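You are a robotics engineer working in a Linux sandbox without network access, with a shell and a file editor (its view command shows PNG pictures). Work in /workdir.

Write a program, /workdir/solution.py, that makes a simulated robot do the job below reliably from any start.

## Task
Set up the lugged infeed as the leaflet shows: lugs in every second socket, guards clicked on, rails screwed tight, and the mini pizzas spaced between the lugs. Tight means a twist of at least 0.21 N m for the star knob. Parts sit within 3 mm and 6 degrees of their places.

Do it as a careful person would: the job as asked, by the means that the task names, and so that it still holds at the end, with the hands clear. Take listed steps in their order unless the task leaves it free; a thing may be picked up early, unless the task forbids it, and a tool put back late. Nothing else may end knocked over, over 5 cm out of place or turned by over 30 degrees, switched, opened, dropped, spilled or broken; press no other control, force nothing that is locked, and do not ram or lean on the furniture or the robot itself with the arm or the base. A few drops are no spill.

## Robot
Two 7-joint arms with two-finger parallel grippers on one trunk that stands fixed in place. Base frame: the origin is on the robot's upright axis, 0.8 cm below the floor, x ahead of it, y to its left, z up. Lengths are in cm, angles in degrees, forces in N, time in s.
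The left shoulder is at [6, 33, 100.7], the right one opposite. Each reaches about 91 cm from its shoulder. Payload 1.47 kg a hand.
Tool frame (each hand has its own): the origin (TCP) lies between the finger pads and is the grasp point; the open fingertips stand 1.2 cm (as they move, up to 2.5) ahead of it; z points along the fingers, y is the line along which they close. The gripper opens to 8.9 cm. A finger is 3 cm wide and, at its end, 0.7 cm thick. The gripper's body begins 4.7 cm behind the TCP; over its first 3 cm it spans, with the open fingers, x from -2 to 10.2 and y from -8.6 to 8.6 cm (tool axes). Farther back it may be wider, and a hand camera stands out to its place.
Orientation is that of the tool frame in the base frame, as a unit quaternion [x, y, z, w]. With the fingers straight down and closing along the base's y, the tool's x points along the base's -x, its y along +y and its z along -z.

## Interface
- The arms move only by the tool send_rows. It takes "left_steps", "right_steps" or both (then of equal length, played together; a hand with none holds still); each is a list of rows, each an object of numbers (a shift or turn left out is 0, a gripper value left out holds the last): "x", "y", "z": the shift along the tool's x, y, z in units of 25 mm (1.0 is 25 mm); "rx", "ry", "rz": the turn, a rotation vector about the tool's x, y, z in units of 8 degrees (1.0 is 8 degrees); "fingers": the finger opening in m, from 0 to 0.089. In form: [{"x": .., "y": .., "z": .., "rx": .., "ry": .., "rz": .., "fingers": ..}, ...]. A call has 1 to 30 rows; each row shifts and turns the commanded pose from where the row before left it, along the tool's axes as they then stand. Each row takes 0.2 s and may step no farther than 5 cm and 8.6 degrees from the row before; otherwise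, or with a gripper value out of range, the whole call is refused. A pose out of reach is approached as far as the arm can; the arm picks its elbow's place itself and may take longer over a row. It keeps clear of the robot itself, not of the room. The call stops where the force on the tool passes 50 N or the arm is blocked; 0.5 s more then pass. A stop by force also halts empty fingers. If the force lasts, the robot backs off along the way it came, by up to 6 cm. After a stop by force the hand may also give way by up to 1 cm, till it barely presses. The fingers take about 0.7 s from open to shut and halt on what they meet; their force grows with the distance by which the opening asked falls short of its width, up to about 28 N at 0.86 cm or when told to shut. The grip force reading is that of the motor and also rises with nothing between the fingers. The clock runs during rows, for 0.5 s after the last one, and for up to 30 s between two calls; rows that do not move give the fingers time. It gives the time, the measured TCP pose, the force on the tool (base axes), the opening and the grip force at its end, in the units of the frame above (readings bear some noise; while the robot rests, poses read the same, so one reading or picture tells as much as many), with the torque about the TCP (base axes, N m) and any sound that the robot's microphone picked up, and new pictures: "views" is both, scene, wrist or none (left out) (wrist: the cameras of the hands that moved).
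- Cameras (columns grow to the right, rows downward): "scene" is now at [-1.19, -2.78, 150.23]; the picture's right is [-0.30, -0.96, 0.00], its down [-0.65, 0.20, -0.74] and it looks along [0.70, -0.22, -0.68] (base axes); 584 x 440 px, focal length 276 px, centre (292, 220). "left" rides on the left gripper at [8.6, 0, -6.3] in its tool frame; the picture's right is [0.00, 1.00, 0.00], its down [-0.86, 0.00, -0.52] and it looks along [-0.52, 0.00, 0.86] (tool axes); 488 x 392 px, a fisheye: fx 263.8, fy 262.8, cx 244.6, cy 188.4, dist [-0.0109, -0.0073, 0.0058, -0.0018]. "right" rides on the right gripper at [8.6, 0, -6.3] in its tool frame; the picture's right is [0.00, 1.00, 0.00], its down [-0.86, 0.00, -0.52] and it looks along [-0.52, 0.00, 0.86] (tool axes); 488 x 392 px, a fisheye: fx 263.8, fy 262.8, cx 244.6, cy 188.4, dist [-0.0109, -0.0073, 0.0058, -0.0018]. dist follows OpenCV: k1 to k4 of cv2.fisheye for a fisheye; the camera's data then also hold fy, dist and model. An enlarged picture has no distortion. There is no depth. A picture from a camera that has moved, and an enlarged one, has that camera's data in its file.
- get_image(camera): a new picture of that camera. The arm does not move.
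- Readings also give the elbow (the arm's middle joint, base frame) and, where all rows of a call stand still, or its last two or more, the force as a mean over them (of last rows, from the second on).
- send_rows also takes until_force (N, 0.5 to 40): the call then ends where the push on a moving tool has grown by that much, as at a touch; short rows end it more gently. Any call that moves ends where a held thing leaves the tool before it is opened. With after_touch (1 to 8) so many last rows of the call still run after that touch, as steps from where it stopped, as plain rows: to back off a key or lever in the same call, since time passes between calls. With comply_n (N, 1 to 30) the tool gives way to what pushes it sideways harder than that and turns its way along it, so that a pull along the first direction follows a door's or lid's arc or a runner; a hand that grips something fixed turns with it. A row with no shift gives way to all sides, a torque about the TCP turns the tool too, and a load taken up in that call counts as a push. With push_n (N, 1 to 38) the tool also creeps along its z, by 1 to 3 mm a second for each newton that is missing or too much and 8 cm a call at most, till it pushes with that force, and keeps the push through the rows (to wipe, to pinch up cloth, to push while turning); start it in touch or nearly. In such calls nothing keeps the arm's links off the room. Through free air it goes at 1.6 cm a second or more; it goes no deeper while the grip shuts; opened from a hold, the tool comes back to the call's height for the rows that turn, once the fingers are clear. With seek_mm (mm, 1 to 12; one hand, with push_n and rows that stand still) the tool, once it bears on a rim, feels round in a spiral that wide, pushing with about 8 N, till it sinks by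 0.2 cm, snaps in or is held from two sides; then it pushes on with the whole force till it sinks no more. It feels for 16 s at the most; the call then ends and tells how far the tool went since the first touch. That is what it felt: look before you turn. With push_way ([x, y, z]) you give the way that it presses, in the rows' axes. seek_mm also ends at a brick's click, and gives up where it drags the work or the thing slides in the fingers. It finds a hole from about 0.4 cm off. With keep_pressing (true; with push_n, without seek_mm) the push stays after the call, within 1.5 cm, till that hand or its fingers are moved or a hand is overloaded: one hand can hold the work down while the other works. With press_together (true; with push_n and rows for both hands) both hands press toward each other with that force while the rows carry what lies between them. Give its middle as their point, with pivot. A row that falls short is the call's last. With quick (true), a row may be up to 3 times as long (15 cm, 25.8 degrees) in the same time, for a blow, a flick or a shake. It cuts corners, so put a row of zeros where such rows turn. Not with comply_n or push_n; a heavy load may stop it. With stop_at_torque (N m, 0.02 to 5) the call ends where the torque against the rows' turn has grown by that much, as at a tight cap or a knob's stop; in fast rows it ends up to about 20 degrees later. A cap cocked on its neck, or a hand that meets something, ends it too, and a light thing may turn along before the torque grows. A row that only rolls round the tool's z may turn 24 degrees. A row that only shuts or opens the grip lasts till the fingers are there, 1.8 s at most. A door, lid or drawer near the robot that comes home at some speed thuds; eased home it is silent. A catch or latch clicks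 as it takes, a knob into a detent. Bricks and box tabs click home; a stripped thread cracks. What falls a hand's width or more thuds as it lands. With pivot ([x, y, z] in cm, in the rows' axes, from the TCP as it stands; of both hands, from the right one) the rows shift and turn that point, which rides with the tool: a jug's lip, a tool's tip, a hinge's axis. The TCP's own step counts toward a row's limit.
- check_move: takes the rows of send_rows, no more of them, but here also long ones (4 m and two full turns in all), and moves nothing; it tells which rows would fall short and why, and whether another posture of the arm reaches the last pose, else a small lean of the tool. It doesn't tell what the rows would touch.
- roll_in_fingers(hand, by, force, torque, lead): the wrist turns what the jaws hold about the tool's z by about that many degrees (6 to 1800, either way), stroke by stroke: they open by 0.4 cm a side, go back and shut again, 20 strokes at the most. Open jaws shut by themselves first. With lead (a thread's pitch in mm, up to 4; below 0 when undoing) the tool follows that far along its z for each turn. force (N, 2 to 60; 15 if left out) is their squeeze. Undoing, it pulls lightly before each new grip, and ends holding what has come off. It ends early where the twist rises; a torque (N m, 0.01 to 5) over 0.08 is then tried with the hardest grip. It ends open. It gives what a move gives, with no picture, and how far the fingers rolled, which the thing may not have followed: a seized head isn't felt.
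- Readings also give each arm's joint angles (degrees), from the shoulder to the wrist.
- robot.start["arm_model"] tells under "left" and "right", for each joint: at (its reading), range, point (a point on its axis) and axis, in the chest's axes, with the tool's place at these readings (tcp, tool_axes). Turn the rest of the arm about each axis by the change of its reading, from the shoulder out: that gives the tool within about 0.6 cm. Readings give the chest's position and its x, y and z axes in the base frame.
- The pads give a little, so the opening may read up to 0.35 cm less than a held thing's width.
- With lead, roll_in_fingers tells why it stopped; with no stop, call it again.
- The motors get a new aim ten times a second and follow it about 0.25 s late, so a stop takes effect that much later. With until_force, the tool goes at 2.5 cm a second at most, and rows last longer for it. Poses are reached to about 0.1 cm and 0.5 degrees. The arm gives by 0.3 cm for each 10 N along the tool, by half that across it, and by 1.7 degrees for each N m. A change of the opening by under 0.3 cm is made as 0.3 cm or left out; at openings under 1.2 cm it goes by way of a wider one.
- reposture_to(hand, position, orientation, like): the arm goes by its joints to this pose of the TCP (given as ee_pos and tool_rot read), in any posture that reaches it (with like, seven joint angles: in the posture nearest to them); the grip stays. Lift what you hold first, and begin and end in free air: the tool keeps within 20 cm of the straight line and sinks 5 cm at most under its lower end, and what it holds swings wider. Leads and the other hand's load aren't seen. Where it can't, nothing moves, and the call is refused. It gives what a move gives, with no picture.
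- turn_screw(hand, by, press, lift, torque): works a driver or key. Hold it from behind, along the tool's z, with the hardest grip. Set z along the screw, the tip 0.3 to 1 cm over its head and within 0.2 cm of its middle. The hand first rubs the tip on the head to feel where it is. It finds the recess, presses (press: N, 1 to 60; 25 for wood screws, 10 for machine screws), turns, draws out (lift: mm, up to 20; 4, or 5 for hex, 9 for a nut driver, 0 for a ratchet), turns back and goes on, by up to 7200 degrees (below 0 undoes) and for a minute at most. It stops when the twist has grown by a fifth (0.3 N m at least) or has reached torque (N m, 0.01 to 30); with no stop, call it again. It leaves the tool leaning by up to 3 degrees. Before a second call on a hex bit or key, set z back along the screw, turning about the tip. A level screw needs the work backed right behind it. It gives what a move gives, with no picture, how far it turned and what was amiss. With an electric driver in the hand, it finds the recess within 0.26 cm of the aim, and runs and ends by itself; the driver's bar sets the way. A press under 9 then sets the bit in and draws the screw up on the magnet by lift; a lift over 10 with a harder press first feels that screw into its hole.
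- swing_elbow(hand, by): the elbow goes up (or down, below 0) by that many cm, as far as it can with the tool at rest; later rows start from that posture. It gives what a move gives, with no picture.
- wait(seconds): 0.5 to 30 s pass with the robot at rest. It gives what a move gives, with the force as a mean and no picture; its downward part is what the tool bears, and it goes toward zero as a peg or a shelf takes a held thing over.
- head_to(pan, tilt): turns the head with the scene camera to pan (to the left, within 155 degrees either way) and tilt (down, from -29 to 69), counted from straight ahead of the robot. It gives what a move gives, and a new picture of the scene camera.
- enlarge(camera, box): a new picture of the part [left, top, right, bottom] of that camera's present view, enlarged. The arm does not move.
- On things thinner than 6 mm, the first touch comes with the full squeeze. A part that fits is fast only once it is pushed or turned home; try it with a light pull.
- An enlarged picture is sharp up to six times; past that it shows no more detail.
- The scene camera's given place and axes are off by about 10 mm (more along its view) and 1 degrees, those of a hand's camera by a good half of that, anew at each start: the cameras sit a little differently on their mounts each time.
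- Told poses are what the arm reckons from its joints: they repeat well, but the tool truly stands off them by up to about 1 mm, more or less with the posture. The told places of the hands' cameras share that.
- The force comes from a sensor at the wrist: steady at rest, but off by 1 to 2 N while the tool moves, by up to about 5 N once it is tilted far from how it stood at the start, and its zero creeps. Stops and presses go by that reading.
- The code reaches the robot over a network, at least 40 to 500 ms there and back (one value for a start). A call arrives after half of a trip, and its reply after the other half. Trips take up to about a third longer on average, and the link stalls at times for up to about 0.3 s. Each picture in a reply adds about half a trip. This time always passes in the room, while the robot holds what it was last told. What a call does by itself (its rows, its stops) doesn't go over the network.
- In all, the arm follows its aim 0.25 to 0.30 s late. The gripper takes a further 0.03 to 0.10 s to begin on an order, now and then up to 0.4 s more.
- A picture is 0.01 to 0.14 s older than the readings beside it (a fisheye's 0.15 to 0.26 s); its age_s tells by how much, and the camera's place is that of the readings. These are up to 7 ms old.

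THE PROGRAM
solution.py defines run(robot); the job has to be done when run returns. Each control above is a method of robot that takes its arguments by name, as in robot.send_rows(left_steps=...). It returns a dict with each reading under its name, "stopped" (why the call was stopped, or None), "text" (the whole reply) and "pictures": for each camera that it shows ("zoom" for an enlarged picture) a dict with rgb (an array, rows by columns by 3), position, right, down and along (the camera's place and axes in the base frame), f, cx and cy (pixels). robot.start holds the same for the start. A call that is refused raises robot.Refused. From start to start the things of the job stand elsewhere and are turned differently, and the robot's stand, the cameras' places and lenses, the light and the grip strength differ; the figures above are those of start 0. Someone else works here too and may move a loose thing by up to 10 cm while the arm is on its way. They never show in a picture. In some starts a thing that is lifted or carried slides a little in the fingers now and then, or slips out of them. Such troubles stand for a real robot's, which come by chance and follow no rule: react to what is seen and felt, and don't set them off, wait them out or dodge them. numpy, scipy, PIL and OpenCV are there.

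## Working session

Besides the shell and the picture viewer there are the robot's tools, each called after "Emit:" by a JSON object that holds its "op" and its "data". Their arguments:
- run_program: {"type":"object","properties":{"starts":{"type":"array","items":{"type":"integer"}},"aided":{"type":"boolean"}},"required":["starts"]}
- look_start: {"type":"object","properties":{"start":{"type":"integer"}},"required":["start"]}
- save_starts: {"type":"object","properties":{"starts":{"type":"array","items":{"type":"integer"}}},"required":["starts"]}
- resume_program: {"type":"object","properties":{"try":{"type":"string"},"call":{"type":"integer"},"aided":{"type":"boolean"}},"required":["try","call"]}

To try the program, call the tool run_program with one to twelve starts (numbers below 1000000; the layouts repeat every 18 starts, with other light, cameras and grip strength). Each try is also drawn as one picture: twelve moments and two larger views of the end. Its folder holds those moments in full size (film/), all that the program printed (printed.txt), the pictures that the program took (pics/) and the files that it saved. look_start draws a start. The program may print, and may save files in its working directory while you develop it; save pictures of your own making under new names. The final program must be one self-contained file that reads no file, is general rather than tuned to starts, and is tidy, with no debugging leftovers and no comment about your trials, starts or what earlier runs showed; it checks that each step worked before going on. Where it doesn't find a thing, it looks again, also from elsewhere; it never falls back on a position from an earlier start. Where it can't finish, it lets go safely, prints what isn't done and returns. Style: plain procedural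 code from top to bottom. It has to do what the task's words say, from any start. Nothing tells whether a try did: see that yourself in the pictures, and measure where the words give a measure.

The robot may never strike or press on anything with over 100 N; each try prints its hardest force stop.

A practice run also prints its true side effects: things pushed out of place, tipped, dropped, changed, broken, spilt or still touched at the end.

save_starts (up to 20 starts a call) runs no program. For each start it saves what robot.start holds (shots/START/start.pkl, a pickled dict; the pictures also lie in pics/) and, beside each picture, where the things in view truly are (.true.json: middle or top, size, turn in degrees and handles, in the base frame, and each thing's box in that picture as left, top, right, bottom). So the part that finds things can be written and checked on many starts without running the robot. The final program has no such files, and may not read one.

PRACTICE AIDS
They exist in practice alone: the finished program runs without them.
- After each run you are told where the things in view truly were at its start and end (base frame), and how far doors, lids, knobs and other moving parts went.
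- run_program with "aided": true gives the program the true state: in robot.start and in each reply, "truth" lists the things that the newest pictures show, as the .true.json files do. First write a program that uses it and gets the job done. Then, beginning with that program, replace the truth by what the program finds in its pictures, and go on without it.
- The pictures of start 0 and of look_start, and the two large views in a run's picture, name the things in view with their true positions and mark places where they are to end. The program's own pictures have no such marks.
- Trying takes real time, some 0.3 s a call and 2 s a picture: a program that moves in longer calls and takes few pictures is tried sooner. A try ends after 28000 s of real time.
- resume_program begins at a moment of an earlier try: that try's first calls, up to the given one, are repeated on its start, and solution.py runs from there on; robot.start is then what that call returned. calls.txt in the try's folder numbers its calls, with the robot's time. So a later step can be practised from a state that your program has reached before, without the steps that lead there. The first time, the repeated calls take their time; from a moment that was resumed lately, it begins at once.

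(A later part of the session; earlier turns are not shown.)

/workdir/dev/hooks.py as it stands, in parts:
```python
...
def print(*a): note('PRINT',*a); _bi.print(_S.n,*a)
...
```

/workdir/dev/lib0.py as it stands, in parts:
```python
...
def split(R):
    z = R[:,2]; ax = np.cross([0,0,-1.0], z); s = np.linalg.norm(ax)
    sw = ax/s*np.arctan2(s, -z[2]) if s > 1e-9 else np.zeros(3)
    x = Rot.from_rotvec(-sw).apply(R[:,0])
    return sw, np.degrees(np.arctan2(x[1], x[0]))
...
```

Emit:
{"op": "run_program", "data": {"starts": [209,210,211,212,213,214,215,216,217,219]}}

```text
start 209: the program ran to its end; ended at 1944 s after 1179 calls; force stops 0; side effects: none; picture: runs/043_start209/film.png
truly, at the start (base frame, cm): pusher lug middle [61.3, 27.1, 77.7], turned -94.0 degrees; pusher lug middle [60.9, 22.1, 77.7], turned -94.0 degrees; pusher lug middle [65.8, 26.8, 77.7], turned -94.0 degrees; pusher lug middle [65.4, 21.8, 77.7], turned -94.0 degrees; pusher lug middle [70.3, 26.4, 77.7], turned -94.0 degrees; pusher lug middle [69.9, 21.4, 77.7], turned -94.0 degrees; guide rail middle [86.1, 6.6, 75.6], turned -97.0 degrees; guide rail middle [81.2, -38.9, 75.6], turned -89.0 degrees; pepperoni mini pizza middle [51.4, -55.0, 76.5], turned -89.0 degrees; spinach mini pizza middle [67.6, -62.6, 76.5], turned -39.0 degrees; pepperoni mini pizza middle [51.6, -63.0, 76.5], turned 11.0 degrees; spinach mini pizza middle [59.4, -54.8, 76.5], turned 61.0 degrees; pepperoni mini pizza middle [67.4, -54.6, 76.5], turned 111.0 degrees; sprocket guard middle [54.0, 3.1, 75.8], turned -89.0 degrees; sprocket guard middle [52.9, -26.7, 75.8], turned 40.0 degrees; star knob middle [54.3, 21.7, 76.2], turned 55.0 degrees
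truly, at the end (base frame, cm): pusher lug middle [67.7, -0.5, 80.4], turned -94.0 degrees; pusher lug middle [65.4, -30.4, 80.4], turned -95.0 degrees; pusher lug middle [66.9, -10.5, 80.4], turned -94.0 degrees; pusher lug middle [64.7, -40.4, 80.4], turned -94.0 degrees; pusher lug middle [66.2, -20.4, 80.4], turned -94.0 degrees; pusher lug middle [68.5, 9.5, 80.4], turned -94.0 degrees; guide rail middle [61.0, -15.1, 80.6], turned -94.0 degrees; guide rail middle [72.2, -15.9, 80.6], turned 86.0 degrees; pepperoni mini pizza middle [66.6, -15.5, 80.7], turned -74.0 degrees; spinach mini pizza middle [65.9, -25.3, 80.7], turned -24.0 degrees; pepperoni mini pizza middle [65.0, -35.4, 80.7], turned 41.0 degrees; spinach mini pizza middle [67.4, -5.5, 80.7], turned 75.0 degrees; pepperoni mini pizza middle [68.3, 4.6, 80.7], turned 126.0 degrees; sprocket guard middle [68.8, 13.4, 80.8], turned -94.0 degrees; sprocket guard middle [64.3, -44.2, 80.8], turned -94.0 degrees; star knob middle [61.2, 0.0, 81.7], turned 108.0 degrees
1175 The infeed is set up.

start 210: the program ran to its end; ended at 2167 s after 1210 calls; force stops 0; side effects: none; picture: runs/043_start210/film.png
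truly, at the start (base frame, cm): pusher lug middle [57.1, 30.2, 77.1], turned -89.0 degrees; pusher lug middle [57.1, 25.2, 77.1], turned -89.0 degrees; pusher lug middle [61.6, 30.3, 77.1], turned -89.0 degrees; pusher lug middle [61.6, 25.3, 77.1], turned -89.0 degrees; pusher lug middle [66.1, 30.4, 77.1], turned -89.0 degrees; pusher lug middle [66.1, 25.4, 77.1], turned -89.0 degrees; guide rail middle [82.1, 10.4, 75.0], turned -97.0 degrees; guide rail middle [82.2, -37.3, 75.0], turned -80.0 degrees; pepperoni mini pizza middle [53.4, -49.6, 75.9], turned -91.0 degrees; spinach mini pizza middle [69.2, -58.0, 75.9], turned -41.0 degrees; pepperoni mini pizza middle [53.2, -57.6, 75.9], turned 9.0 degrees; spinach mini pizza middle [61.4, -49.8, 75.9], turned 59.0 degrees; pepperoni mini pizza middle [69.4, -50.0, 75.9], turned 109.0 degrees; sprocket guard middle [53.8, 4.6, 75.2], turned -68.0 degrees; sprocket guard middle [54.3, -27.9, 75.2], turned -88.0 degrees; star knob middle [50.8, 24.9, 75.6], turned 6.0 degrees
truly, at the end (base frame, cm): pusher lug middle [65.8, 13.4, 79.8], turned -89.0 degrees; pusher lug middle [66.2, -16.6, 79.8], turned -89.0 degrees; pusher lug middle [66.0, 3.3, 79.8], turned -89.0 degrees; pusher lug middle [66.4, -26.6, 79.8], turned -89.0 degrees; pusher lug middle [66.1, -6.7, 79.8], turned -89.0 degrees; pusher lug middle [66.5, -36.6, 79.8], turned -89.0 degrees; guide rail middle [60.6, -11.6, 80.0], turned -89.0 degrees; guide rail middle [71.7, -11.5, 80.0], turned 91.0 degrees; pepperoni mini pizza middle [66.3, -11.5, 80.1], turned -78.0 degrees; spinach mini pizza middle [66.4, -21.6, 80.1], turned -27.0 degrees; pepperoni mini pizza middle [66.5, -31.6, 80.1], turned 38.0 degrees; spinach mini pizza middle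 [66.1, -1.6, 80.1], turned 74.0 degrees; pepperoni mini pizza middle [66.0, 8.4, 80.1], turned 139.0 degrees; sprocket guard middle [65.8, 17.3, 80.2], turned -89.0 degrees; sprocket guard middle [66.6, -40.5, 80.2], turned -89.0 degrees; star knob middle [59.5, 3.3, 81.1], turned 52.0 degrees
1206 The infeed is set up.

start 211: the program ran to its end; ended at 2088 s after 1406 calls; force stops 0; side effects: none; picture: runs/043_start211/film.png
truly, at the start (base frame, cm): pusher lug middle [66.1, 36.9, 77.2], turned -95.0 degrees; pusher lug middle [65.7, 31.9, 77.2], turned -95.0 degrees; pusher lug middle [70.6, 36.5, 77.2], turned -95.0 degrees; pusher lug middle [70.2, 31.6, 77.2], turned -95.0 degrees; pusher lug middle [75.1, 36.2, 77.2], turned -95.0 degrees; pusher lug middle [74.7, 31.2, 77.2], turned -95.0 degrees; guide rail middle [89.1, 19.7, 75.1], turned 89.0 degrees; guide rail middle [85.8, -34.7, 75.1], turned -91.0 degrees; pepperoni mini pizza middle [55.5, -49.1, 76.0], turned -84.0 degrees; spinach mini pizza middle [72.3, -55.3, 76.0], turned -34.0 degrees; pepperoni mini pizza middle [56.4, -57.0, 76.0], turned 16.0 degrees; spinach mini pizza middle [63.5, -48.2, 76.0], turned 66.0 degrees; pepperoni mini pizza middle [71.4, -47.3, 76.0], turned 116.0 degrees; sprocket guard middle [61.1, 9.1, 75.3], turned -100.0 degrees; sprocket guard middle [56.2, -19.1, 75.3], turned 86.0 degrees; star knob middle [58.8, 24.7, 75.7], turned -161.0 degrees
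truly, at the end (base frame, cm): pusher lug middle [73.2, 19.3, 79.9], turned -95.0 degrees; pusher lug middle [70.9, -10.6, 79.9], turned -94.0 degrees; pusher lug middle [72.4, 9.3, 79.9], turned -95.0 degrees; pusher lug middle [70.1, -20.6, 79.9], turned -95.0 degrees; pusher lug middle [71.7, -0.7, 79.9], turned -95.0 degrees; pusher lug middle [69.3, -30.5, 79.9], turned -95.0 degrees; guide rail middle [65.6, -5.3, 80.1], turned -95.0 degrees; guide rail middle [76.8, -6.0, 80.1], turned 85.0 degrees; pepperoni mini pizza middle [71.2, -5.6, 80.2], turned -68.0 degrees; spinach mini pizza middle [70.6, -15.6, 80.2], turned -18.0 degrees; pepperoni mini pizza middle [69.8, -25.6, 80.2], turned 30.0 degrees; spinach mini pizza middle [72.1, 4.3, 80.2], turned 81.0 degrees; pepperoni mini pizza middle [73.0, 14.3, 80.2], turned -170.0 degrees; sprocket guard middle [73.6, 23.2, 80.3], turned 85.0 degrees; sprocket guard middle [68.9, -34.5, 80.3], turned 85.0 degrees; star knob middle [66.0, 9.8, 81.2], turned -122.0 degrees
1402 The infeed is set up.

start 212: the program ran to its end; ended at 2442 s after 1283 calls; force stops 0; side effects: none; picture: runs/043_start212/film.png
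truly, at the start (base frame, cm): pusher lug middle [55.4, 27.0, 76.5], turned -87.0 degrees; pusher lug middle [55.7, 22.0, 76.5], turned -87.0 degrees; pusher lug middle [59.9, 27.2, 76.5], turned -87.0 degrees; pusher lug middle [60.2, 22.2, 76.5], turned -87.0 degrees; pusher lug middle [64.4, 27.5, 76.5], turned -87.0 degrees; pusher lug middle [64.7, 22.5, 76.5], turned -87.0 degrees; guide rail middle [79.2, 9.1, 74.4], turned -96.0 degrees; guide rail middle [84.3, -41.9, 74.4], turned -86.0 degrees; pepperoni mini pizza middle [58.4, -51.1, 75.3], turned -81.0 degrees; spinach mini pizza middle [75.5, -56.4, 75.3], turned -31.0 degrees; pepperoni mini pizza middle [59.7, -59.0, 75.3], turned 19.0 degrees; spinach mini pizza middle [66.3, -49.8, 75.3], turned 69.0 degrees; pepperoni mini pizza middle [74.2, -48.5, 75.3], turned 119.0 degrees; sprocket guard middle [50.6, 2.2, 74.6], turned -78.0 degrees; sprocket guard middle [53.7, -33.4, 74.6], turned -82.0 degrees; star knob middle [47.5, 16.2, 75.0], turned -161.0 degrees
truly, at the end (base frame, cm): pusher lug middle [64.9, 10.5, 79.2], turned -87.0 degrees; pusher lug middle [66.6, -19.5, 79.2], turned -86.0 degrees; pusher lug middle [65.5, 0.5, 79.2], turned -87.0 degrees; pusher lug middle [67.2, -29.5, 79.2], turned -87.0 degrees; pusher lug middle [66.1, -9.5, 79.2], turned -87.0 degrees; pusher lug middle [67.7, -39.4, 79.2], turned -87.0 degrees; guide rail middle [60.7, -14.9, 79.4], turned -86.0 degrees; guide rail middle [71.9, -14.1, 79.4], turned 94.0 degrees; pepperoni mini pizza middle [66.4, -14.5, 79.5], turned -66.0 degrees; spinach mini pizza middle [66.9, -24.4, 79.5], turned 37.0 degrees; pepperoni mini pizza middle [67.5, -34.5, 79.5], turned 49.0 degrees; spinach mini pizza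 middle [65.7, -4.5, 79.5], turned 145.0 degrees; pepperoni mini pizza middle [65.2, 5.5, 79.5], turned -165.0 degrees; sprocket guard middle [64.7, 14.4, 79.7], turned -87.0 degrees; sprocket guard middle [68.0, -43.3, 79.7], turned -87.0 degrees; star knob middle [59.0, 0.1, 80.5], turned -145.0 degrees
1173 Trying again, since the part is not in the fingers.
1279 The infeed is set up.

start 213: the program ran to its end; ended at 2365 s after 1269 calls; force stops 0; side effects: none; picture: runs/043_start213/film.png
truly, at the start (base frame, cm): pusher lug middle [59.6, 28.8, 77.7], turned -94.0 degrees; pusher lug middle [59.3, 23.8, 77.7], turned -94.0 degrees; pusher lug middle [64.1, 28.4, 77.7], turned -94.0 degrees; pusher lug middle [63.8, 23.4, 77.7], turned -94.0 degrees; pusher lug middle [68.6, 28.1, 77.7], turned -94.0 degrees; pusher lug middle [68.2, 23.1, 77.7], turned -94.0 degrees; guide rail middle [82.6, 10.8, 75.6], turned -86.0 degrees; guide rail middle [82.5, -38.1, 75.6], turned -94.0 degrees; pepperoni mini pizza middle [49.3, -54.8, 76.5], turned -95.0 degrees; spinach mini pizza middle [64.6, -64.1, 76.5], turned -45.0 degrees; pepperoni mini pizza middle [48.6, -62.7, 76.5], turned 5.0 degrees; spinach mini pizza middle [57.3, -55.4, 76.5], turned 55.0 degrees; pepperoni mini pizza middle [65.2, -56.1, 76.5], turned 105.0 degrees; sprocket guard middle [51.7, 3.0, 75.8], turned -65.0 degrees; sprocket guard middle [49.9, -31.1, 75.8], turned -100.0 degrees; star knob middle [49.2, -3.6, 76.2], turned -76.0 degrees
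truly, at the end (base frame, cm): pusher lug middle [66.8, 11.2, 80.4], turned -94.0 degrees; pusher lug middle [64.7, -18.8, 80.4], turned -94.0 degrees; pusher lug middle [66.2, 1.2, 80.4], turned -94.0 degrees; pusher lug middle [64.0, -28.7, 80.4], turned -94.0 degrees; pusher lug middle [65.4, -8.8, 80.4], turned -94.0 degrees; pusher lug middle [63.2, -38.7, 80.4], turned -94.0 degrees; guide rail middle [59.4, -13.4, 80.6], turned -94.0 degrees; guide rail middle [70.5, -14.1, 80.6], turned 86.0 degrees; pepperoni mini pizza middle [65.1, -13.7, 80.7], turned -60.0 degrees; spinach mini pizza middle [64.3, -23.7, 80.7], turned -13.0 degrees; pepperoni mini pizza middle [63.7, -33.7, 80.7], turned 35.0 degrees; spinach mini pizza middle [65.9, -3.8, 80.7], turned 72.0 degrees; pepperoni mini pizza middle [66.6, 6.2, 80.7], turned 119.0 degrees; sprocket guard middle [67.2, 15.1, 80.8], turned 86.0 degrees; sprocket guard middle [62.9, -42.6, 80.8], turned 86.0 degrees; star knob middle [59.7, 1.7, 81.7], turned -1.0 degrees
274 Trying again, since the part is not in the fingers.
328 Trying again, since the part is not in the fingers.
352 Trying again, since the guard is not where it was.
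1185 Trying again, since the part is not in the fingers.
1265 The infeed is set up.

start 214: the program ran to its end; ended at 2144 s after 1213 calls; force stops 0; side effects: none; picture: runs/043_start214/film.png
truly, at the start (base frame, cm): pusher lug middle [58.0, 42.3, 76.4], turned -89.0 degrees; pusher lug middle [58.1, 37.3, 76.4], turned -89.0 degrees; pusher lug middle [62.5, 42.4, 76.4], turned -89.0 degrees; pusher lug middle [62.6, 37.4, 76.4], turned -89.0 degrees; pusher lug middle [67.0, 42.5, 76.4], turned -89.0 degrees; pusher lug middle [67.1, 37.5, 76.4], turned -89.0 degrees; guide rail middle [82.4, 27.9, 74.2], turned -94.0 degrees; guide rail middle [83.6, -22.4, 74.2], turned -91.0 degrees; pepperoni mini pizza middle [57.9, -38.0, 75.1], turned -99.0 degrees; spinach mini pizza middle [72.6, -48.3, 75.1], turned -49.0 degrees; pepperoni mini pizza middle [56.7, -45.9, 75.1], turned 1.0 degrees; spinach mini pizza middle [65.8, -39.2, 75.1], turned 51.0 degrees; pepperoni mini pizza middle [73.7, -40.4, 75.1], turned 101.0 degrees; sprocket guard middle [54.4, 21.5, 74.5], turned -109.0 degrees; sprocket guard middle [54.4, -17.3, 74.5], turned 92.0 degrees; star knob middle [51.1, 42.2, 74.8], turned 78.0 degrees
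truly, at the end (base frame, cm): pusher lug middle [66.8, 25.6, 79.1], turned -89.0 degrees; pusher lug middle [67.5, -4.4, 79.1], turned -89.0 degrees; pusher lug middle [67.1, 15.5, 79.1], turned -89.0 degrees; pusher lug middle [67.7, -14.4, 79.1], turned -88.0 degrees; pusher lug middle [67.3, 5.6, 79.1], turned -89.0 degrees; pusher lug middle [67.9, -24.4, 79.1], turned -89.0 degrees; guide rail middle [73.0, 0.7, 79.2], turned 91.0 degrees; guide rail middle [61.7, 0.5, 79.2], turned -89.0 degrees; pepperoni mini pizza middle [66.9, 20.6, 79.3], turned -39.0 degrees; spinach mini pizza middle [67.6, -9.3, 79.3], turned -33.0 degrees; pepperoni mini pizza middle [67.7, -19.4, 79.3], turned 16.0 degrees; spinach mini pizza middle [67.2, 10.6, 79.3], turned 52.0 degrees; pepperoni mini pizza middle [67.5, 0.6, 79.3], turned 102.0 degrees; sprocket guard middle [66.7, 29.4, 79.5], turned 91.0 degrees; sprocket guard middle [68.0, -28.4, 79.5], turned 91.0 degrees; star knob middle [60.5, 15.4, 80.3], turned 123.0 degrees
1209 The infeed is set up.

start 215: the program ran to its end; ended at 1784 s after 1080 calls; force stops 0; side effects: none; picture: runs/043_start215/film.png
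truly, at the start (base frame, cm): pusher lug middle [72.7, -4.7, 76.8], turned -132.0 degrees; pusher lug middle [69.3, -8.4, 76.8], turned -132.0 degrees; pusher lug middle [76.0, -7.7, 76.8], turned -132.0 degrees; pusher lug middle [72.6, -11.4, 76.8], turned -132.0 degrees; pusher lug middle [79.3, -10.7, 76.8], turned -132.0 degrees; pusher lug middle [76.0, -14.4, 76.8], turned -132.0 degrees; guide rail middle [78.4, -32.7, 74.7], turned -128.0 degrees; guide rail middle [50.8, -69.8, 74.7], turned -130.0 degrees; pepperoni mini pizza middle [13.6, -63.6, 75.6], turned -169.0 degrees; spinach mini pizza middle [21.2, -82.6, 75.6], turned -85.0 degrees; pepperoni mini pizza middle [9.8, -71.4, 75.6], turned -35.0 degrees; spinach mini pizza middle [21.1, -71.3, 75.6], turned 15.0 degrees; pepperoni mini pizza middle [26.8, -76.9, 75.6], turned 65.0 degrees; sprocket guard middle [48.3, -23.1, 74.9], turned -167.0 degrees; sprocket guard middle [24.2, -47.2, 74.9], turned -132.0 degrees; star knob middle [32.7, -43.7, 75.3], turned -134.0 degrees
truly, at the end (base frame, cm): pusher lug middle [67.6, -23.0, 79.5], turned -132.0 degrees; pusher lug middle [47.4, -45.2, 79.5], turned -132.0 degrees; pusher lug middle [60.8, -30.4, 79.5], turned -132.0 degrees; pusher lug middle [40.6, -52.6, 79.5], turned -132.0 degrees; pusher lug middle [54.1, -37.8, 79.5], turned -132.0 degrees; pusher lug middle [34.0, -60.0, 79.5], turned -132.0 degrees; guide rail middle [46.6, -37.6, 79.7], turned -132.0 degrees; guide rail middle [54.8, -45.3, 79.7], turned 48.0 degrees; pepperoni mini pizza middle [50.8, -41.4, 79.8], turned -140.0 degrees; spinach mini pizza middle [44.1, -48.8, 79.8], turned -53.0 degrees; pepperoni mini pizza middle [37.4, -56.4, 79.8], turned 11.0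 degrees; spinach mini pizza middle [57.5, -34.0, 79.8], turned 45.0 degrees; pepperoni mini pizza middle [64.3, -26.7, 79.8], turned 81.0 degrees; sprocket guard middle [70.2, -20.1, 79.9], turned -132.0 degrees; sprocket guard middle [31.3, -62.9, 79.9], turned 48.0 degrees; star knob middle [45.5, -57.0, 80.8], turned -61.0 degrees
1076 The infeed is set up.

start 216: the program ran to its end; ended at 2025 s after 1326 calls; force stops 0; side effects: none; picture: runs/043_start216/film.png
truly, at the start (base frame, cm): pusher lug middle [61.8, 25.0, 75.9], turned -96.0 degrees; pusher lug middle [61.2, 20.0, 75.9], turned -96.0 degrees; pusher lug middle [66.2, 24.5, 75.9], turned -96.0 degrees; pusher lug middle [65.7, 19.5, 75.9], turned -96.0 degrees; pusher lug middle [70.7, 24.0, 75.9], turned -96.0 degrees; pusher lug middle [70.2, 19.0, 75.9], turned -96.0 degrees; guide rail middle [84.9, 6.4, 73.8], turned -88.0 degrees; guide rail middle [80.2, -40.2, 73.8], turned -96.0 degrees; pepperoni mini pizza middle [52.5, -55.2, 74.7], turned -105.0 degrees; spinach mini pizza middle [65.8, -67.2, 74.7], turned -55.0 degrees; pepperoni mini pizza middle [50.3, -62.9, 74.7], turned -5.0 degrees; spinach mini pizza middle [60.2, -57.3, 74.7], turned 45.0 degrees; pepperoni mini pizza middle [67.9, -59.4, 74.7], turned 95.0 degrees; sprocket guard middle [53.6, 5.3, 74.0], turned -97.0 degrees; sprocket guard middle [50.5, -31.0, 74.0], turned -33.0 degrees; star knob middle [54.0, -18.4, 74.4], turned -90.0 degrees
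truly, at the end (base frame, cm): pusher lug middle [68.4, 7.2, 78.6], turned -96.0 degrees; pusher lug middle [65.1, -22.6, 78.6], turned -96.0 degrees; pusher lug middle [67.3, -2.8, 78.6], turned -96.0 degrees; pusher lug middle [64.0, -32.6, 78.6], turned -96.0 degrees; pusher lug middle [66.2, -12.7, 78.6], turned -96.0 degrees; pusher lug middle [63.0, -42.5, 78.6], turned -96.0 degrees; guide rail middle [60.1, -17.2, 78.8], turned -96.0 degrees; guide rail middle [71.3, -18.3, 78.8], turned 84.0 degrees; pepperoni mini pizza middle [67.9, 2.2, 78.9], turned -90.0 degrees; spinach mini pizza middle [64.7, -27.7, 78.9], turned -25.0 degrees; pepperoni mini pizza middle [63.7, -37.6, 78.9], turned 25.0 degrees; spinach mini pizza middle [66.9, -7.7, 78.9], turned 60.0 degrees; pepperoni mini pizza middle [65.7, -17.6, 78.9], turned 110.0 degrees; sprocket guard middle [68.8, 11.0, 79.0], turned -96.0 degrees; sprocket guard middle [62.6, -46.4, 79.0], turned -96.0 degrees; star knob middle [70.5, -33.3, 79.9], turned -25.0 degrees
236 Trying again, since the part is not in the fingers.
1322 The infeed is set up.

start 217: the program ran to its end; ended at 2228 s after 1281 calls; force stops 0; side effects: none; picture: runs/043_start217/film.png
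truly, at the start (base frame, cm): pusher lug middle [58.9, 36.3, 77.0], turned -91.0 degrees; pusher lug middle [58.8, 31.3, 77.0], turned -91.0 degrees; pusher lug middle [63.4, 36.3, 77.0], turned -91.0 degrees; pusher lug middle [63.3, 31.3, 77.0], turned -91.0 degrees; pusher lug middle [67.9, 36.2, 77.0], turned -91.0 degrees; pusher lug middle [67.8, 31.2, 77.0], turned -91.0 degrees; guide rail middle [82.2, 22.4, 74.9], turned -99.0 degrees; guide rail middle [83.6, -33.1, 74.9], turned -89.0 degrees; pepperoni mini pizza middle [57.1, -46.5, 75.8], turned -90.0 degrees; spinach mini pizza middle [73.1, -54.6, 75.8], turned -40.0 degrees; pepperoni mini pizza middle [57.1, -54.5, 75.8], turned 10.0 degrees; spinach mini pizza middle [65.1, -46.6, 75.8], turned 60.0 degrees; pepperoni mini pizza middle [73.1, -46.6, 75.8], turned 110.0 degrees; sprocket guard middle [54.8, 14.0, 75.1], turned -85.0 degrees; sprocket guard middle [51.8, -26.8, 75.1], turned -88.0 degrees; star knob middle [55.3, 24.2, 75.5], turned 88.0 degrees
truly, at the end (base frame, cm): pusher lug middle [67.2, 19.2, 79.7], turned -90.0 degrees; pusher lug middle [66.9, -10.8, 79.7], turned -91.0 degrees; pusher lug middle [67.1, 9.2, 79.7], turned -91.0 degrees; pusher lug middle [66.8, -20.8, 79.7], turned -91.0 degrees; pusher lug middle [67.0, -0.8, 79.7], turned -91.0 degrees; pusher lug middle [66.7, -30.8, 79.7], turned -91.0 degrees; guide rail middle [61.4, -5.7, 79.9], turned -91.0 degrees; guide rail middle [72.6, -5.8, 79.9], turned 89.0 degrees; pepperoni mini pizza middle [67.0, -5.6, 80.0], turned -76.0 degrees; spinach mini pizza middle [66.8, -15.7, 80.0], turned -25.0 degrees; pepperoni mini pizza middle [66.8, -25.8, 80.0], turned 25.0 degrees; spinach mini pizza middle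 [67.1, 4.3, 80.0], turned 76.0 degrees; pepperoni mini pizza middle [67.3, 14.3, 80.0], turned -176.0 degrees; sprocket guard middle [67.3, 23.1, 80.1], turned 89.0 degrees; sprocket guard middle [66.7, -34.7, 80.1], turned 89.0 degrees; star knob middle [60.6, 9.3, 81.0], turned 125.0 degrees
985 Trying again, since the knob is not where it was.
1277 The infeed is set up.

start 219: the program ran to its end; ended at 2247 s after 1423 calls; force stops 0; side effects: none; picture: runs/043_start219/film.png
truly, at the start (base frame, cm): pusher lug middle [63.4, 30.7, 76.8], turned -96.0 degrees; pusher lug middle [62.8, 25.7, 76.8], turned -96.0 degrees; pusher lug middle [67.9, 30.2, 76.8], turned -96.0 degrees; pusher lug middle [67.3, 25.2, 76.8], turned -96.0 degrees; pusher lug middle [72.3, 29.7, 76.8], turned -96.0 degrees; pusher lug middle [71.8, 24.7, 76.8], turned -96.0 degrees; guide rail middle [86.8, 9.8, 74.7], turned -91.0 degrees; guide rail middle [79.7, -41.2, 74.7], turned -103.0 degrees; pepperoni mini pizza middle [50.5, -50.2, 75.6], turned -35.0 degrees; spinach mini pizza middle [66.4, -61.6, 75.6], turned -46.0 degrees; pepperoni mini pizza middle [50.5, -60.0, 75.6], turned 4.0 degrees; spinach mini pizza middle [59.2, -52.8, 75.6], turned 54.0 degrees; pepperoni mini pizza middle [67.2, -53.6, 75.6], turned 104.0 degrees; sprocket guard middle [54.3, 8.6, 74.9], turned -117.0 degrees; sprocket guard middle [52.1, -23.0, 74.9], turned -16.0 degrees; star knob middle [56.9, 20.2, 75.3], turned 141.0 degrees
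truly, at the end (base frame, cm): pusher lug middle [68.8, 2.9, 79.5], turned -97.0 degrees; pusher lug middle [66.5, -17.0, 79.5], turned -96.0 degrees; pusher lug middle [69.9, 12.9, 79.5], turned -96.0 degrees; pusher lug middle [65.4, -26.9, 79.5], turned -97.0 degrees; pusher lug middle [67.6, -7.0, 79.5], turned -97.0 degrees; pusher lug middle [64.2, -36.8, 79.5], turned -96.0 degrees; guide rail middle [61.5, -11.4, 79.7], turned -96.0 degrees; guide rail middle [72.8, -12.6, 79.7], turned 84.0 degrees; pepperoni mini pizza middle [69.5, 7.9, 79.8], turned -19.0 degrees; spinach mini pizza middle [66.1, -21.9, 79.8], turned -31.0 degrees; pepperoni mini pizza middle [64.9, -31.9, 79.8], turned 33.0 degrees; spinach mini pizza middle [68.3, -2.0, 79.8], turned 70.0 degrees; pepperoni mini pizza middle [67.1, -12.0, 79.8], turned 119.0 degrees; sprocket guard middle [70.3, 16.7, 79.9], turned -96.0 degrees; sprocket guard middle [63.8, -40.7, 79.9], turned -96.0 degrees; star knob middle [62.3, 3.6, 80.8], turned 179.0 degrees
256 Trying again, since the part is not in the fingers.
371 Trying again, since the arm did not get there.
1355 Trying again, since the part is not in the fingers.
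1419 The infeed is set up.
```

```bash
cd /workdir && cp -r src /tmp/src_043 && cat > dev/t_pb2.py <<'E'
import re,glob,sys,numpy as np
A=[]
for d in sorted(glob.glob('/workdir/runs/'+sys.argv[1])):
    L=open(d+'/log.txt').read().splitlines(); R=[];e=None
    for l in L:
        if 'camera_error' in l: e=[float(x) for x in re.findall(r'-?\d+\.\d*',l.split('->')[1])[:2]]
        m=re.search(r'now pizza\((-?[\d.]+),(-?[\d.]+),0.30',l)
        if m and e is not None: R.append((float(m[1])-round(float(m[1]),-1),float(m[2]),*e)); e=None
    print(d[-3:],len(R),' '.join(f'({r[0]:.2f},{r[1]:.2f}|{r[2]:.2f},{r[3]:.2f})'.replace('0.','.') for r in R[-5:])); A+=R[-5:]
print(np.mean(A,0).round(3),np.std(A,0).round(3))
E
python3 dev/t_pb2.py '043_*'; python3 dev/t_tq.py '043_*' | sort -k14 -n | awk 'NR<=4 || NR>37'
cat > /tmp/t2.py <<'E'
import re,glob,numpy as np
R=[]
for d in sorted(glob.glob('/workdir/runs/03[0-4]_*')+glob.glob('/workdir/runs/04[01]_*')):
    try: L=open(d+'/log.txt').read().splitlines()
    except: continue
    for i,l in enumerate(L):
        m=re.search(r'now pizza\((-?[\d.]+),(-?[\d.]+),(-3.90|-4.70)',l)
        if m and 'true' in L[i+1] and 'inspect' in L[i-2]:
            t=[float(x) for x in re.findall(r'-?\d+\.\d*',L[i+1].split('true')[1])[:3]]
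            R.append((float(m[3]),float(m[1])-t[0],float(m[2])-t[1],t[2]-float(m[3])))
R=np.array(R)
for z in (-3.9,-4.7): B=R[R[:,0]==z]; print(z,len(B),np.median(B,0).round(3),B.std(0).round(3))
E
python3 /tmp/t2.py
```

```text
209 10 (-.09,.14|-.07,-.08) (.02,.06|-.02,-.06) (.01,.05|-.03,-.04) (-.05,.07|-.01,.00) (.03,.01|-.02,-.03)
210 10 (-.05,.04|-.02,-.03) (-.07,.08|.01,-.07) (-.10,.17|-.01,-.02) (-.06,.09|-.01,-.00) (.02,.10|-.02,.02)
211 10 (.05,.17|.03,.02) (-.02,.00|-.01,-.02) (-.09,-.10|.02,-.04) (-.05,.14|-.03,.01) (.02,.09|-.02,.06)
212 12 (-.03,-.04|.03,-.06) (.00,-.03|-.01,.05) (.02,.03|-.01,.01) (-.04,.05|.00,-.01) (.05,.04|-.02,.01)
213 10 (-.04,.05|-.04,-.00) (.00,.05|.03,-.03) (-.06,.05|.00,-.03) (-.09,-.09|-.00,-.05) (.01,.09|.01,-.03)
214 10 (-.03,-.09|.03,.01) (-.04,.06|.05,-.05) (-.03,.13|-.01,-.02) (-.09,.01|-.01,.07) (.01,-.08|-.00,.02)
215 10 (-.05,.05|-.01,-.01) (-.08,.03|-.03,.00) (-.11,.00|.00,-.02) (-.10,-.00|-.01,.01) (.00,.07|-.02,-.00)
216 10 (.04,.08|.05,-.11) (-.02,.13|-.03,.01) (-.04,-.03|-.04,-.02) (.08,.11|-.02,.06) (.02,.17|-.04,.00)
217 10 (-.07,.08|-.01,-.00) (-.07,-.03|-.00,-.04) (-.16,-.03|.03,-.06) (-.08,-.07|.02,-.02) (.05,-.03|-.00,.03)
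219 13 (-.03,.15|-.00,-.05) (-.08,.10|.00,-.01) (-.07,.03|-.02,-.03) (-.07,.10|-.04,-.04) (-.02,.12|-.09,-.00)
[-0.033  0.047 -0.008 -0.014] [0.05  0.071 0.026 0.036]
043_start217  665 lean 0 st 240 start 0.00±0.00 end 0.02±0.02 raw 0.27 corr 0.26 spread 0.15 at 31
043_start210  605 lean 0 st 240 start 0.03±0.01 end 0.05±0.00 raw 0.30 corr 0.27 spread 0.17 at 31
043_start216  648 lean 0 st 240 start -0.01±0.01 end 0.02±0.01 raw 0.29 corr 0.29 spread 0.16 at 31
043_start210  924 lean 0 st 240 start -0.01±0.00 end 0.02±0.01 raw 0.29 corr 0.30 spread 0.17 at 52
043_start211  833 lean 22 st 60 start 0.08±0.02 end 0.09±0.03 raw 0.59 corr 0.51 spread 0.08 at 30
043_start215  483 lean 0 st 240 start -0.01±0.00 end 0.01±0.01 raw 0.51 corr 0.52 spread 0.12 at 47
043_start210  488 lean 0 st 240 start 0.03±0.01 end 0.06±0.01 raw 0.59 corr 0.55 spread 0.05 at 47
-3.9 67 [-3.9   0.   -0.03  0.84] [0.    0.085 0.077 0.051]
-4.7 23 [-4.7   0.04 -0.03  0.83] [0.    0.077 0.074 0.056]
```

```bash
cd /workdir && python3 dev/summ.py 043_start219 043_start213 | grep -vE "fit . knob" | cut -c1-220 | grep -E "<|==|rail"; dev/L 043_start219 355 376 230 | cut -c1-200
```

```text
== 043_start219
247 fit . lug -15,0: [l0] <255 the held thing left the tool; the commanded p> <256 the part is not in the fingers.> L E1.00 [r0] [l0] -0.02
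288 fit . lug -25,0: [r0] [r0] FREE lug#1(-33.13,-7.52,-4.70 y-92.6 t0.0) 1 DISLODGE 0.20 L E1.00 [r0] 0.01 [r30] <348 REFUSED reposture_to it found no way there; n> -0.06 [r30] <367 REFUSED reposture_to it found no way 
472 fit_rail . rail 25,17: -0.13 [c] 0.21 -0.08 [s] 0.03
527 fit_rail . rail -25,17: -0.13 [d] -0.20 [c] -0.08 -0.09 [s] -0.01
592 fit_rail . rail 0,4:
1278 fit . pizza 20,0: [r0] -0.01 [r0] FREE pizza(19.90,0.20,0.30 y29.8 t0.0) 1 L E0.98 [r0] FREE pizza(19.89,0.08,0.30 y-0.0 t0.0) 2 L E0.99 [r0] <1355 the part is not in the fingers.> L E0.99 [r0] <1385 the held thing 
== 043_start213
262 fit . guard 29,0: [r0] <273 the held thing left the tool; the commanded p> <274 the part is not in the fingers.> L E0.94 [r0] 0.11 0.14 snap
315 fit . guard -29,0: [l0] <327 the held thing left the tool; the commanded p> <328 the part is not in the fingers.> L E0.99 [l0] <352 the guard is not where it was.> L E0.99 [l0] 0.09 0.14 snap
391 fit_rail . rail 25,17: -0.16 [c] -0.04 -0.11 [s] 1.29 1.03 1.39 0.02
453 fit_rail . rail -25,17: -0.09 [d] -0.16 [c] -0.06 -0.11 [s] 0.01
520 fit_rail . rail 0,4:
1175 fit . pizza 10,0: [r0] <1184 the held thing left the tool; the commanded p> <1185 the part is not in the fingers.> L E1.00 [r0] -0.02
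1221 fit . pizza 20,0: [r0] 0.01 <1265 PRINT The infeed is set up.>
 355 602 let_go right 2.20 -> None at(10.00,-5.52,4.81 y89.8 t120.0) F[-0.08 0.7 0.6 ] T[-0.17 -0.02 -0.07] w2.2 g0.1 J[ 94 67 -71 126 160 17 -88]
 356 602 inspect . right lug(10.00,0.00,-1.40 y179.9 t0.0) -> None 
 356 602 q 1.0
 356 602 now lug(10.03,-0.07,-1.40 y-179.9 t0.0)
 356 602 route . lug(10.03,-0.07,-1.40 y-179.9 t0.0) (-25.00,0.00,-1.40 y0.0 t0.0) 0 -> leg[right c48 grasp(0.00,0.49,5.50 y-90.0 t150.0) end(-25.00,0.00,-1.40 y180.0 t0.0) True 0] 
 356 602 > pick . right lug(10.03,-0.07,-1.40 y-179.9 t0.0) grasp(0.00,0.49,5.50 y-90.0 t150.0) 
 361 608 inspect . right lug(10.03,-0.07,-1.40 y-179.9 t0.0) -> None 
 361 608 q 1.0
 361 608 now lug(10.02,-0.09,-1.40 y-179.9 t0.0)
 363 612 close_on right 1.00 0 -> None at(10.01,-0.52,4.12 y89.7 t149.9) F[0.28 0.23 1. ] T[-0.13 0.03 -0.01] w0.99 g28.1 J[ 2 41 25 90 126 -35 -114]
 363 612 pick -> (-2.38,0.00,4.99 y-90.2 t149.9) 
 363 612 > put . right lug(10.02,-0.09,-1.40 y-179.9 t0.0) (-2.38,0.00,4.99 y-90.2 t149.9) leg[right c48 grasp(0.00,0.49,5.50 y-90.0 t150.0) end(-25.00,0.00,-1.40 y180.0 t0.0) True 0] 
 367 619 REFUSED reposture_to it found no way there; nothing moved
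 371 622 PRINT Trying again, since the arm did not get there.
 375 628 REFUSED reposture_to it found no way there; nothing moved
```

```bash
cd /workdir && awk '$1>=338 && $1<=472' runs/043_start219/log.txt | sed 's/  */ /g' | grep -E "REFUSED|PRINT|route| go |let_go|STOP|carried|lower" | sed 's/F\[.*\] w/w/' | cut -c1-190 | head -50
```

```text
 339 573 go right (50.58,-34.57,80.74 y-96.4 t150.0) 2.20 -> None at(24.25,-13.84,2.07 y-0.1 t150.0) w2.2 g0.0 J[-13 15 -1 129 42 48 51]
 341 574 go right (50.49,-34.44,80.74 y-96.8 t150.0) 2.20 -> None at(24.06,-13.98,2.08 y-0.4 t150.1) w2.2 g0.0 J[-12 14 -1 130 42 48 51]
 348 590 REFUSED reposture_to it found no way there; nothing moved
 350 592 carried (9.99,0.02,4.58 y-179.8 t0.3)
 353 600 lower right (64.05,-21.75,81.78 y-6.5 t120.0) 10 -> -0.06 at(9.98,-2.00,3.05 y89.7 t119.6) w0.99 g27.8 J[ 87 70 -68 119 161 18 -88]
 355 602 let_go right 2.20 -> None at(10.00,-5.52,4.81 y89.8 t120.0) w2.2 g0.1 J[ 94 67 -71 126 160 17 -88]
 356 602 route . lug(10.03,-0.07,-1.40 y-179.9 t0.0) (-25.00,0.00,-1.40 y0.0 t0.0) 0 -> leg[right c48 grasp(0.00,0.49,5.50 y-90.0 t150.0) end(-25.00,0.00,-1.40 y180.0 t0.0) True 0] 
 360 608 go right (63.41,-21.72,86.24 y-6.3 t150.0) 2.30 -> None at(10.08,-2.49,7.61 y89.7 t149.9) w2.2 g0.1 J[ 1 35 27 93 129 -37 -116]
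 361 608 go right (63.40,-21.71,86.24 y-6.4 t150.0) 2.30 -> None at(10.08,-2.49,7.61 y89.7 t149.9) w2.2 g0.1 J[ 1 35 27 93 129 -37 -116]
 367 619 REFUSED reposture_to it found no way there; nothing moved
 371 622 PRINT Trying again, since the arm did not get there.
 375 628 REFUSED reposture_to it found no way there; nothing moved
 382 636 let_go right 2.30 -> None at(10.16,-2.56,7.85 y90.1 t149.9) w2.29 g0.1 J[ -26 58 74 98 90 -64 -100]
 387 645 go right (60.73,-21.43,94.22 y-6.4 t155.0) 8.90 -> None at(10.05,-5.30,15.55 y90.0 t154.9) w8.89 g0.0 J[ 24 5 -10 124 -16 28 33]
 390 649 go right (60.82,-21.34,86.22 y-6.4 t155.0) 8.90 -> None at(9.97,-5.20,7.65 y90.0 t154.9) w8.89 g0.1 J[ 28 14 -16 128 -18 16 36]
 393 652 go right (57.52,-14.93,86.22 y-6.4 t155.0) 8.90 -> None at(3.94,-9.18,7.65 y90.0 t154.9) w8.89 g0.1 J[ 38 12 -17 129 -26 19 51]
 397 655 go right (56.17,-26.85,86.22 y-6.4 t155.0) 8.90 -> None at(15.94,-9.19,7.56 y90.0 t154.9) w8.89 g0.0 J[ 26 5 -20 140 -21 11 33]
 398 655 route . lug(9.99,-0.03,-1.40 y0.2 t0.0) (-25.00,0.00,-1.40 y0.0 t0.0) 1 -> leg[right c48 grasp(-0.00,-0.49,5.50 y90.0 t150.0) end(-25.00,0.00,-1.40 y0.0 t0.0) True 0] 
 401 669 go right (63.46,-21.69,86.24 y-6.3 t150.0) 2.30 -> None at(10.00,-2.55,7.67 y90.4 t150.2) w2.29 g0.1 J[ 30 18 -19 126 -22 10 39]
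 402 669 go right (63.44,-21.69,86.24 y-6.3 t150.0) 2.30 -> None at(10.00,-2.55,7.67 y90.4 t150.2) w2.29 g0.1 J[ 30 18 -19 126 -22 10 39]
 408 682 carried (-25.05,0.04,4.63 y-0.2 t0.0)
 411 690 lower right (69.35,12.87,82.76 y-6.4 t150.2) 10 -> 1.07 at(-25.05,-0.50,5.16 y89.9 t150.3) w0.99 g28.1 J[ 47 62 -12 53 -16 47 58]
 414 695 lower right (69.22,12.89,82.76 y-6.4 t150.2) 10 -> 0.01 at(-25.01,-0.58,4.10 y89.9 t150.1) w0.99 g27.4 J[ 47 62 -12 54 -16 46 59]
 416 697 let_go right 2.30 -> None at(-24.96,-2.62,7.34 y89.9 t150.2) w2.29 g0.1 J[ 49 55 -13 61 -17 46 60]
 417 697 route . guard(12.49,-13.58,-4.70 y-99.4 t0.0) (28.90,0.00,0.30 y0.0 t0.0) 0 -> leg[right c4 grasp(0.00,0.00,2.76 y180.0 t180.0) end(28.90,0.00,0.30 y180.0 t0.0) True 0] 
 421 704 go right (52.18,-22.92,80.74 y-15.8 t180.0) 6.20 -> None at(12.47,-13.54,2.06 y80.7 t179.7) w6.2 g0.1 J[ 14 15 -2 127 1 38 27]
 423 706 go right (52.10,-22.99,80.74 y-16.1 t180.0) 6.20 -> None at(12.56,-13.68,2.04 y80.7 t179.7) w6.2 g0.1 J[ 14 15 -2 128 1 38 27]
 428 717 carried (28.86,-0.03,4.59 y-179.7 t0.1)
 431 723 lower right (63.84,-40.76,81.74 y-96.4 t179.7) 10 -> 0.12 at(28.92,0.01,3.19 y0.1 t179.7) w4.99 g27.8 J[ 7 33 -17 99 12 50 81]
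 433 726 let_go right 6.20 -> None at(28.91,-0.04,6.76 y0.3 t179.9) w6.2 g0.0 J[ 7 29 -18 98 11 55 82]
 438 735 lower right (63.84,-40.75,83.47 y-7.6 t180.0) -> 0.15 at(28.94,-0.03,4.95 y88.6 t179.7) w2.0 g0.0 J[-5 30 -3 99 2 51 -1]
 443 744 route . guard(-18.91,-15.11,-4.70 y-19.8 t0.0) (-28.90,0.00,0.30 y0.0 t0.0) 0 -> leg[left c6 grasp(0.00,0.00,2.76 y0.0 t180.0) end(-28.90,0.00,0.30 y0.0 t0.0) True 0] 
 449 754 go left (54.18,8.50,80.68 y-116.4 t180.0) 6.20 -> None at(-18.85,-15.06,2.10 y-19.9 t179.7) w6.2 g0.0 J[ 26 26 1 111 -1 44 -89]
 451 755 go left (54.29,8.59,80.68 y-117.4 t180.0) 6.20 -> None at(-18.98,-14.97,2.07 y-20.8 t179.8) w6.2 g0.1 J[ 25 26 2 111 -1 44 -90]
 456 766 carried (-28.91,-0.01,4.54 y-0.1 t0.0)
 459 772 lower left (70.33,16.67,81.69 y-96.6 t179.8) 10 -> 0.14 at(-28.85,0.06,3.21 y-0.1 t179.8) w4.99 g27.8 J[ 17 48 -4 71 3 61 -84]
 461 775 let_go left 6.20 -> None at(-28.87,0.01,6.74 y-0.1 t179.8) w6.2 g0.0 J[ 16 46 -4 70 3 65 -84]
 466 784 lower left (70.33,16.69,83.42 y-14.2 t180.0) -> 0.13 at(-28.88,0.06,4.93 y82.2 t179.9) w2.0 g0.0 J[ 25 48 -16 71 14 64 -7]
```

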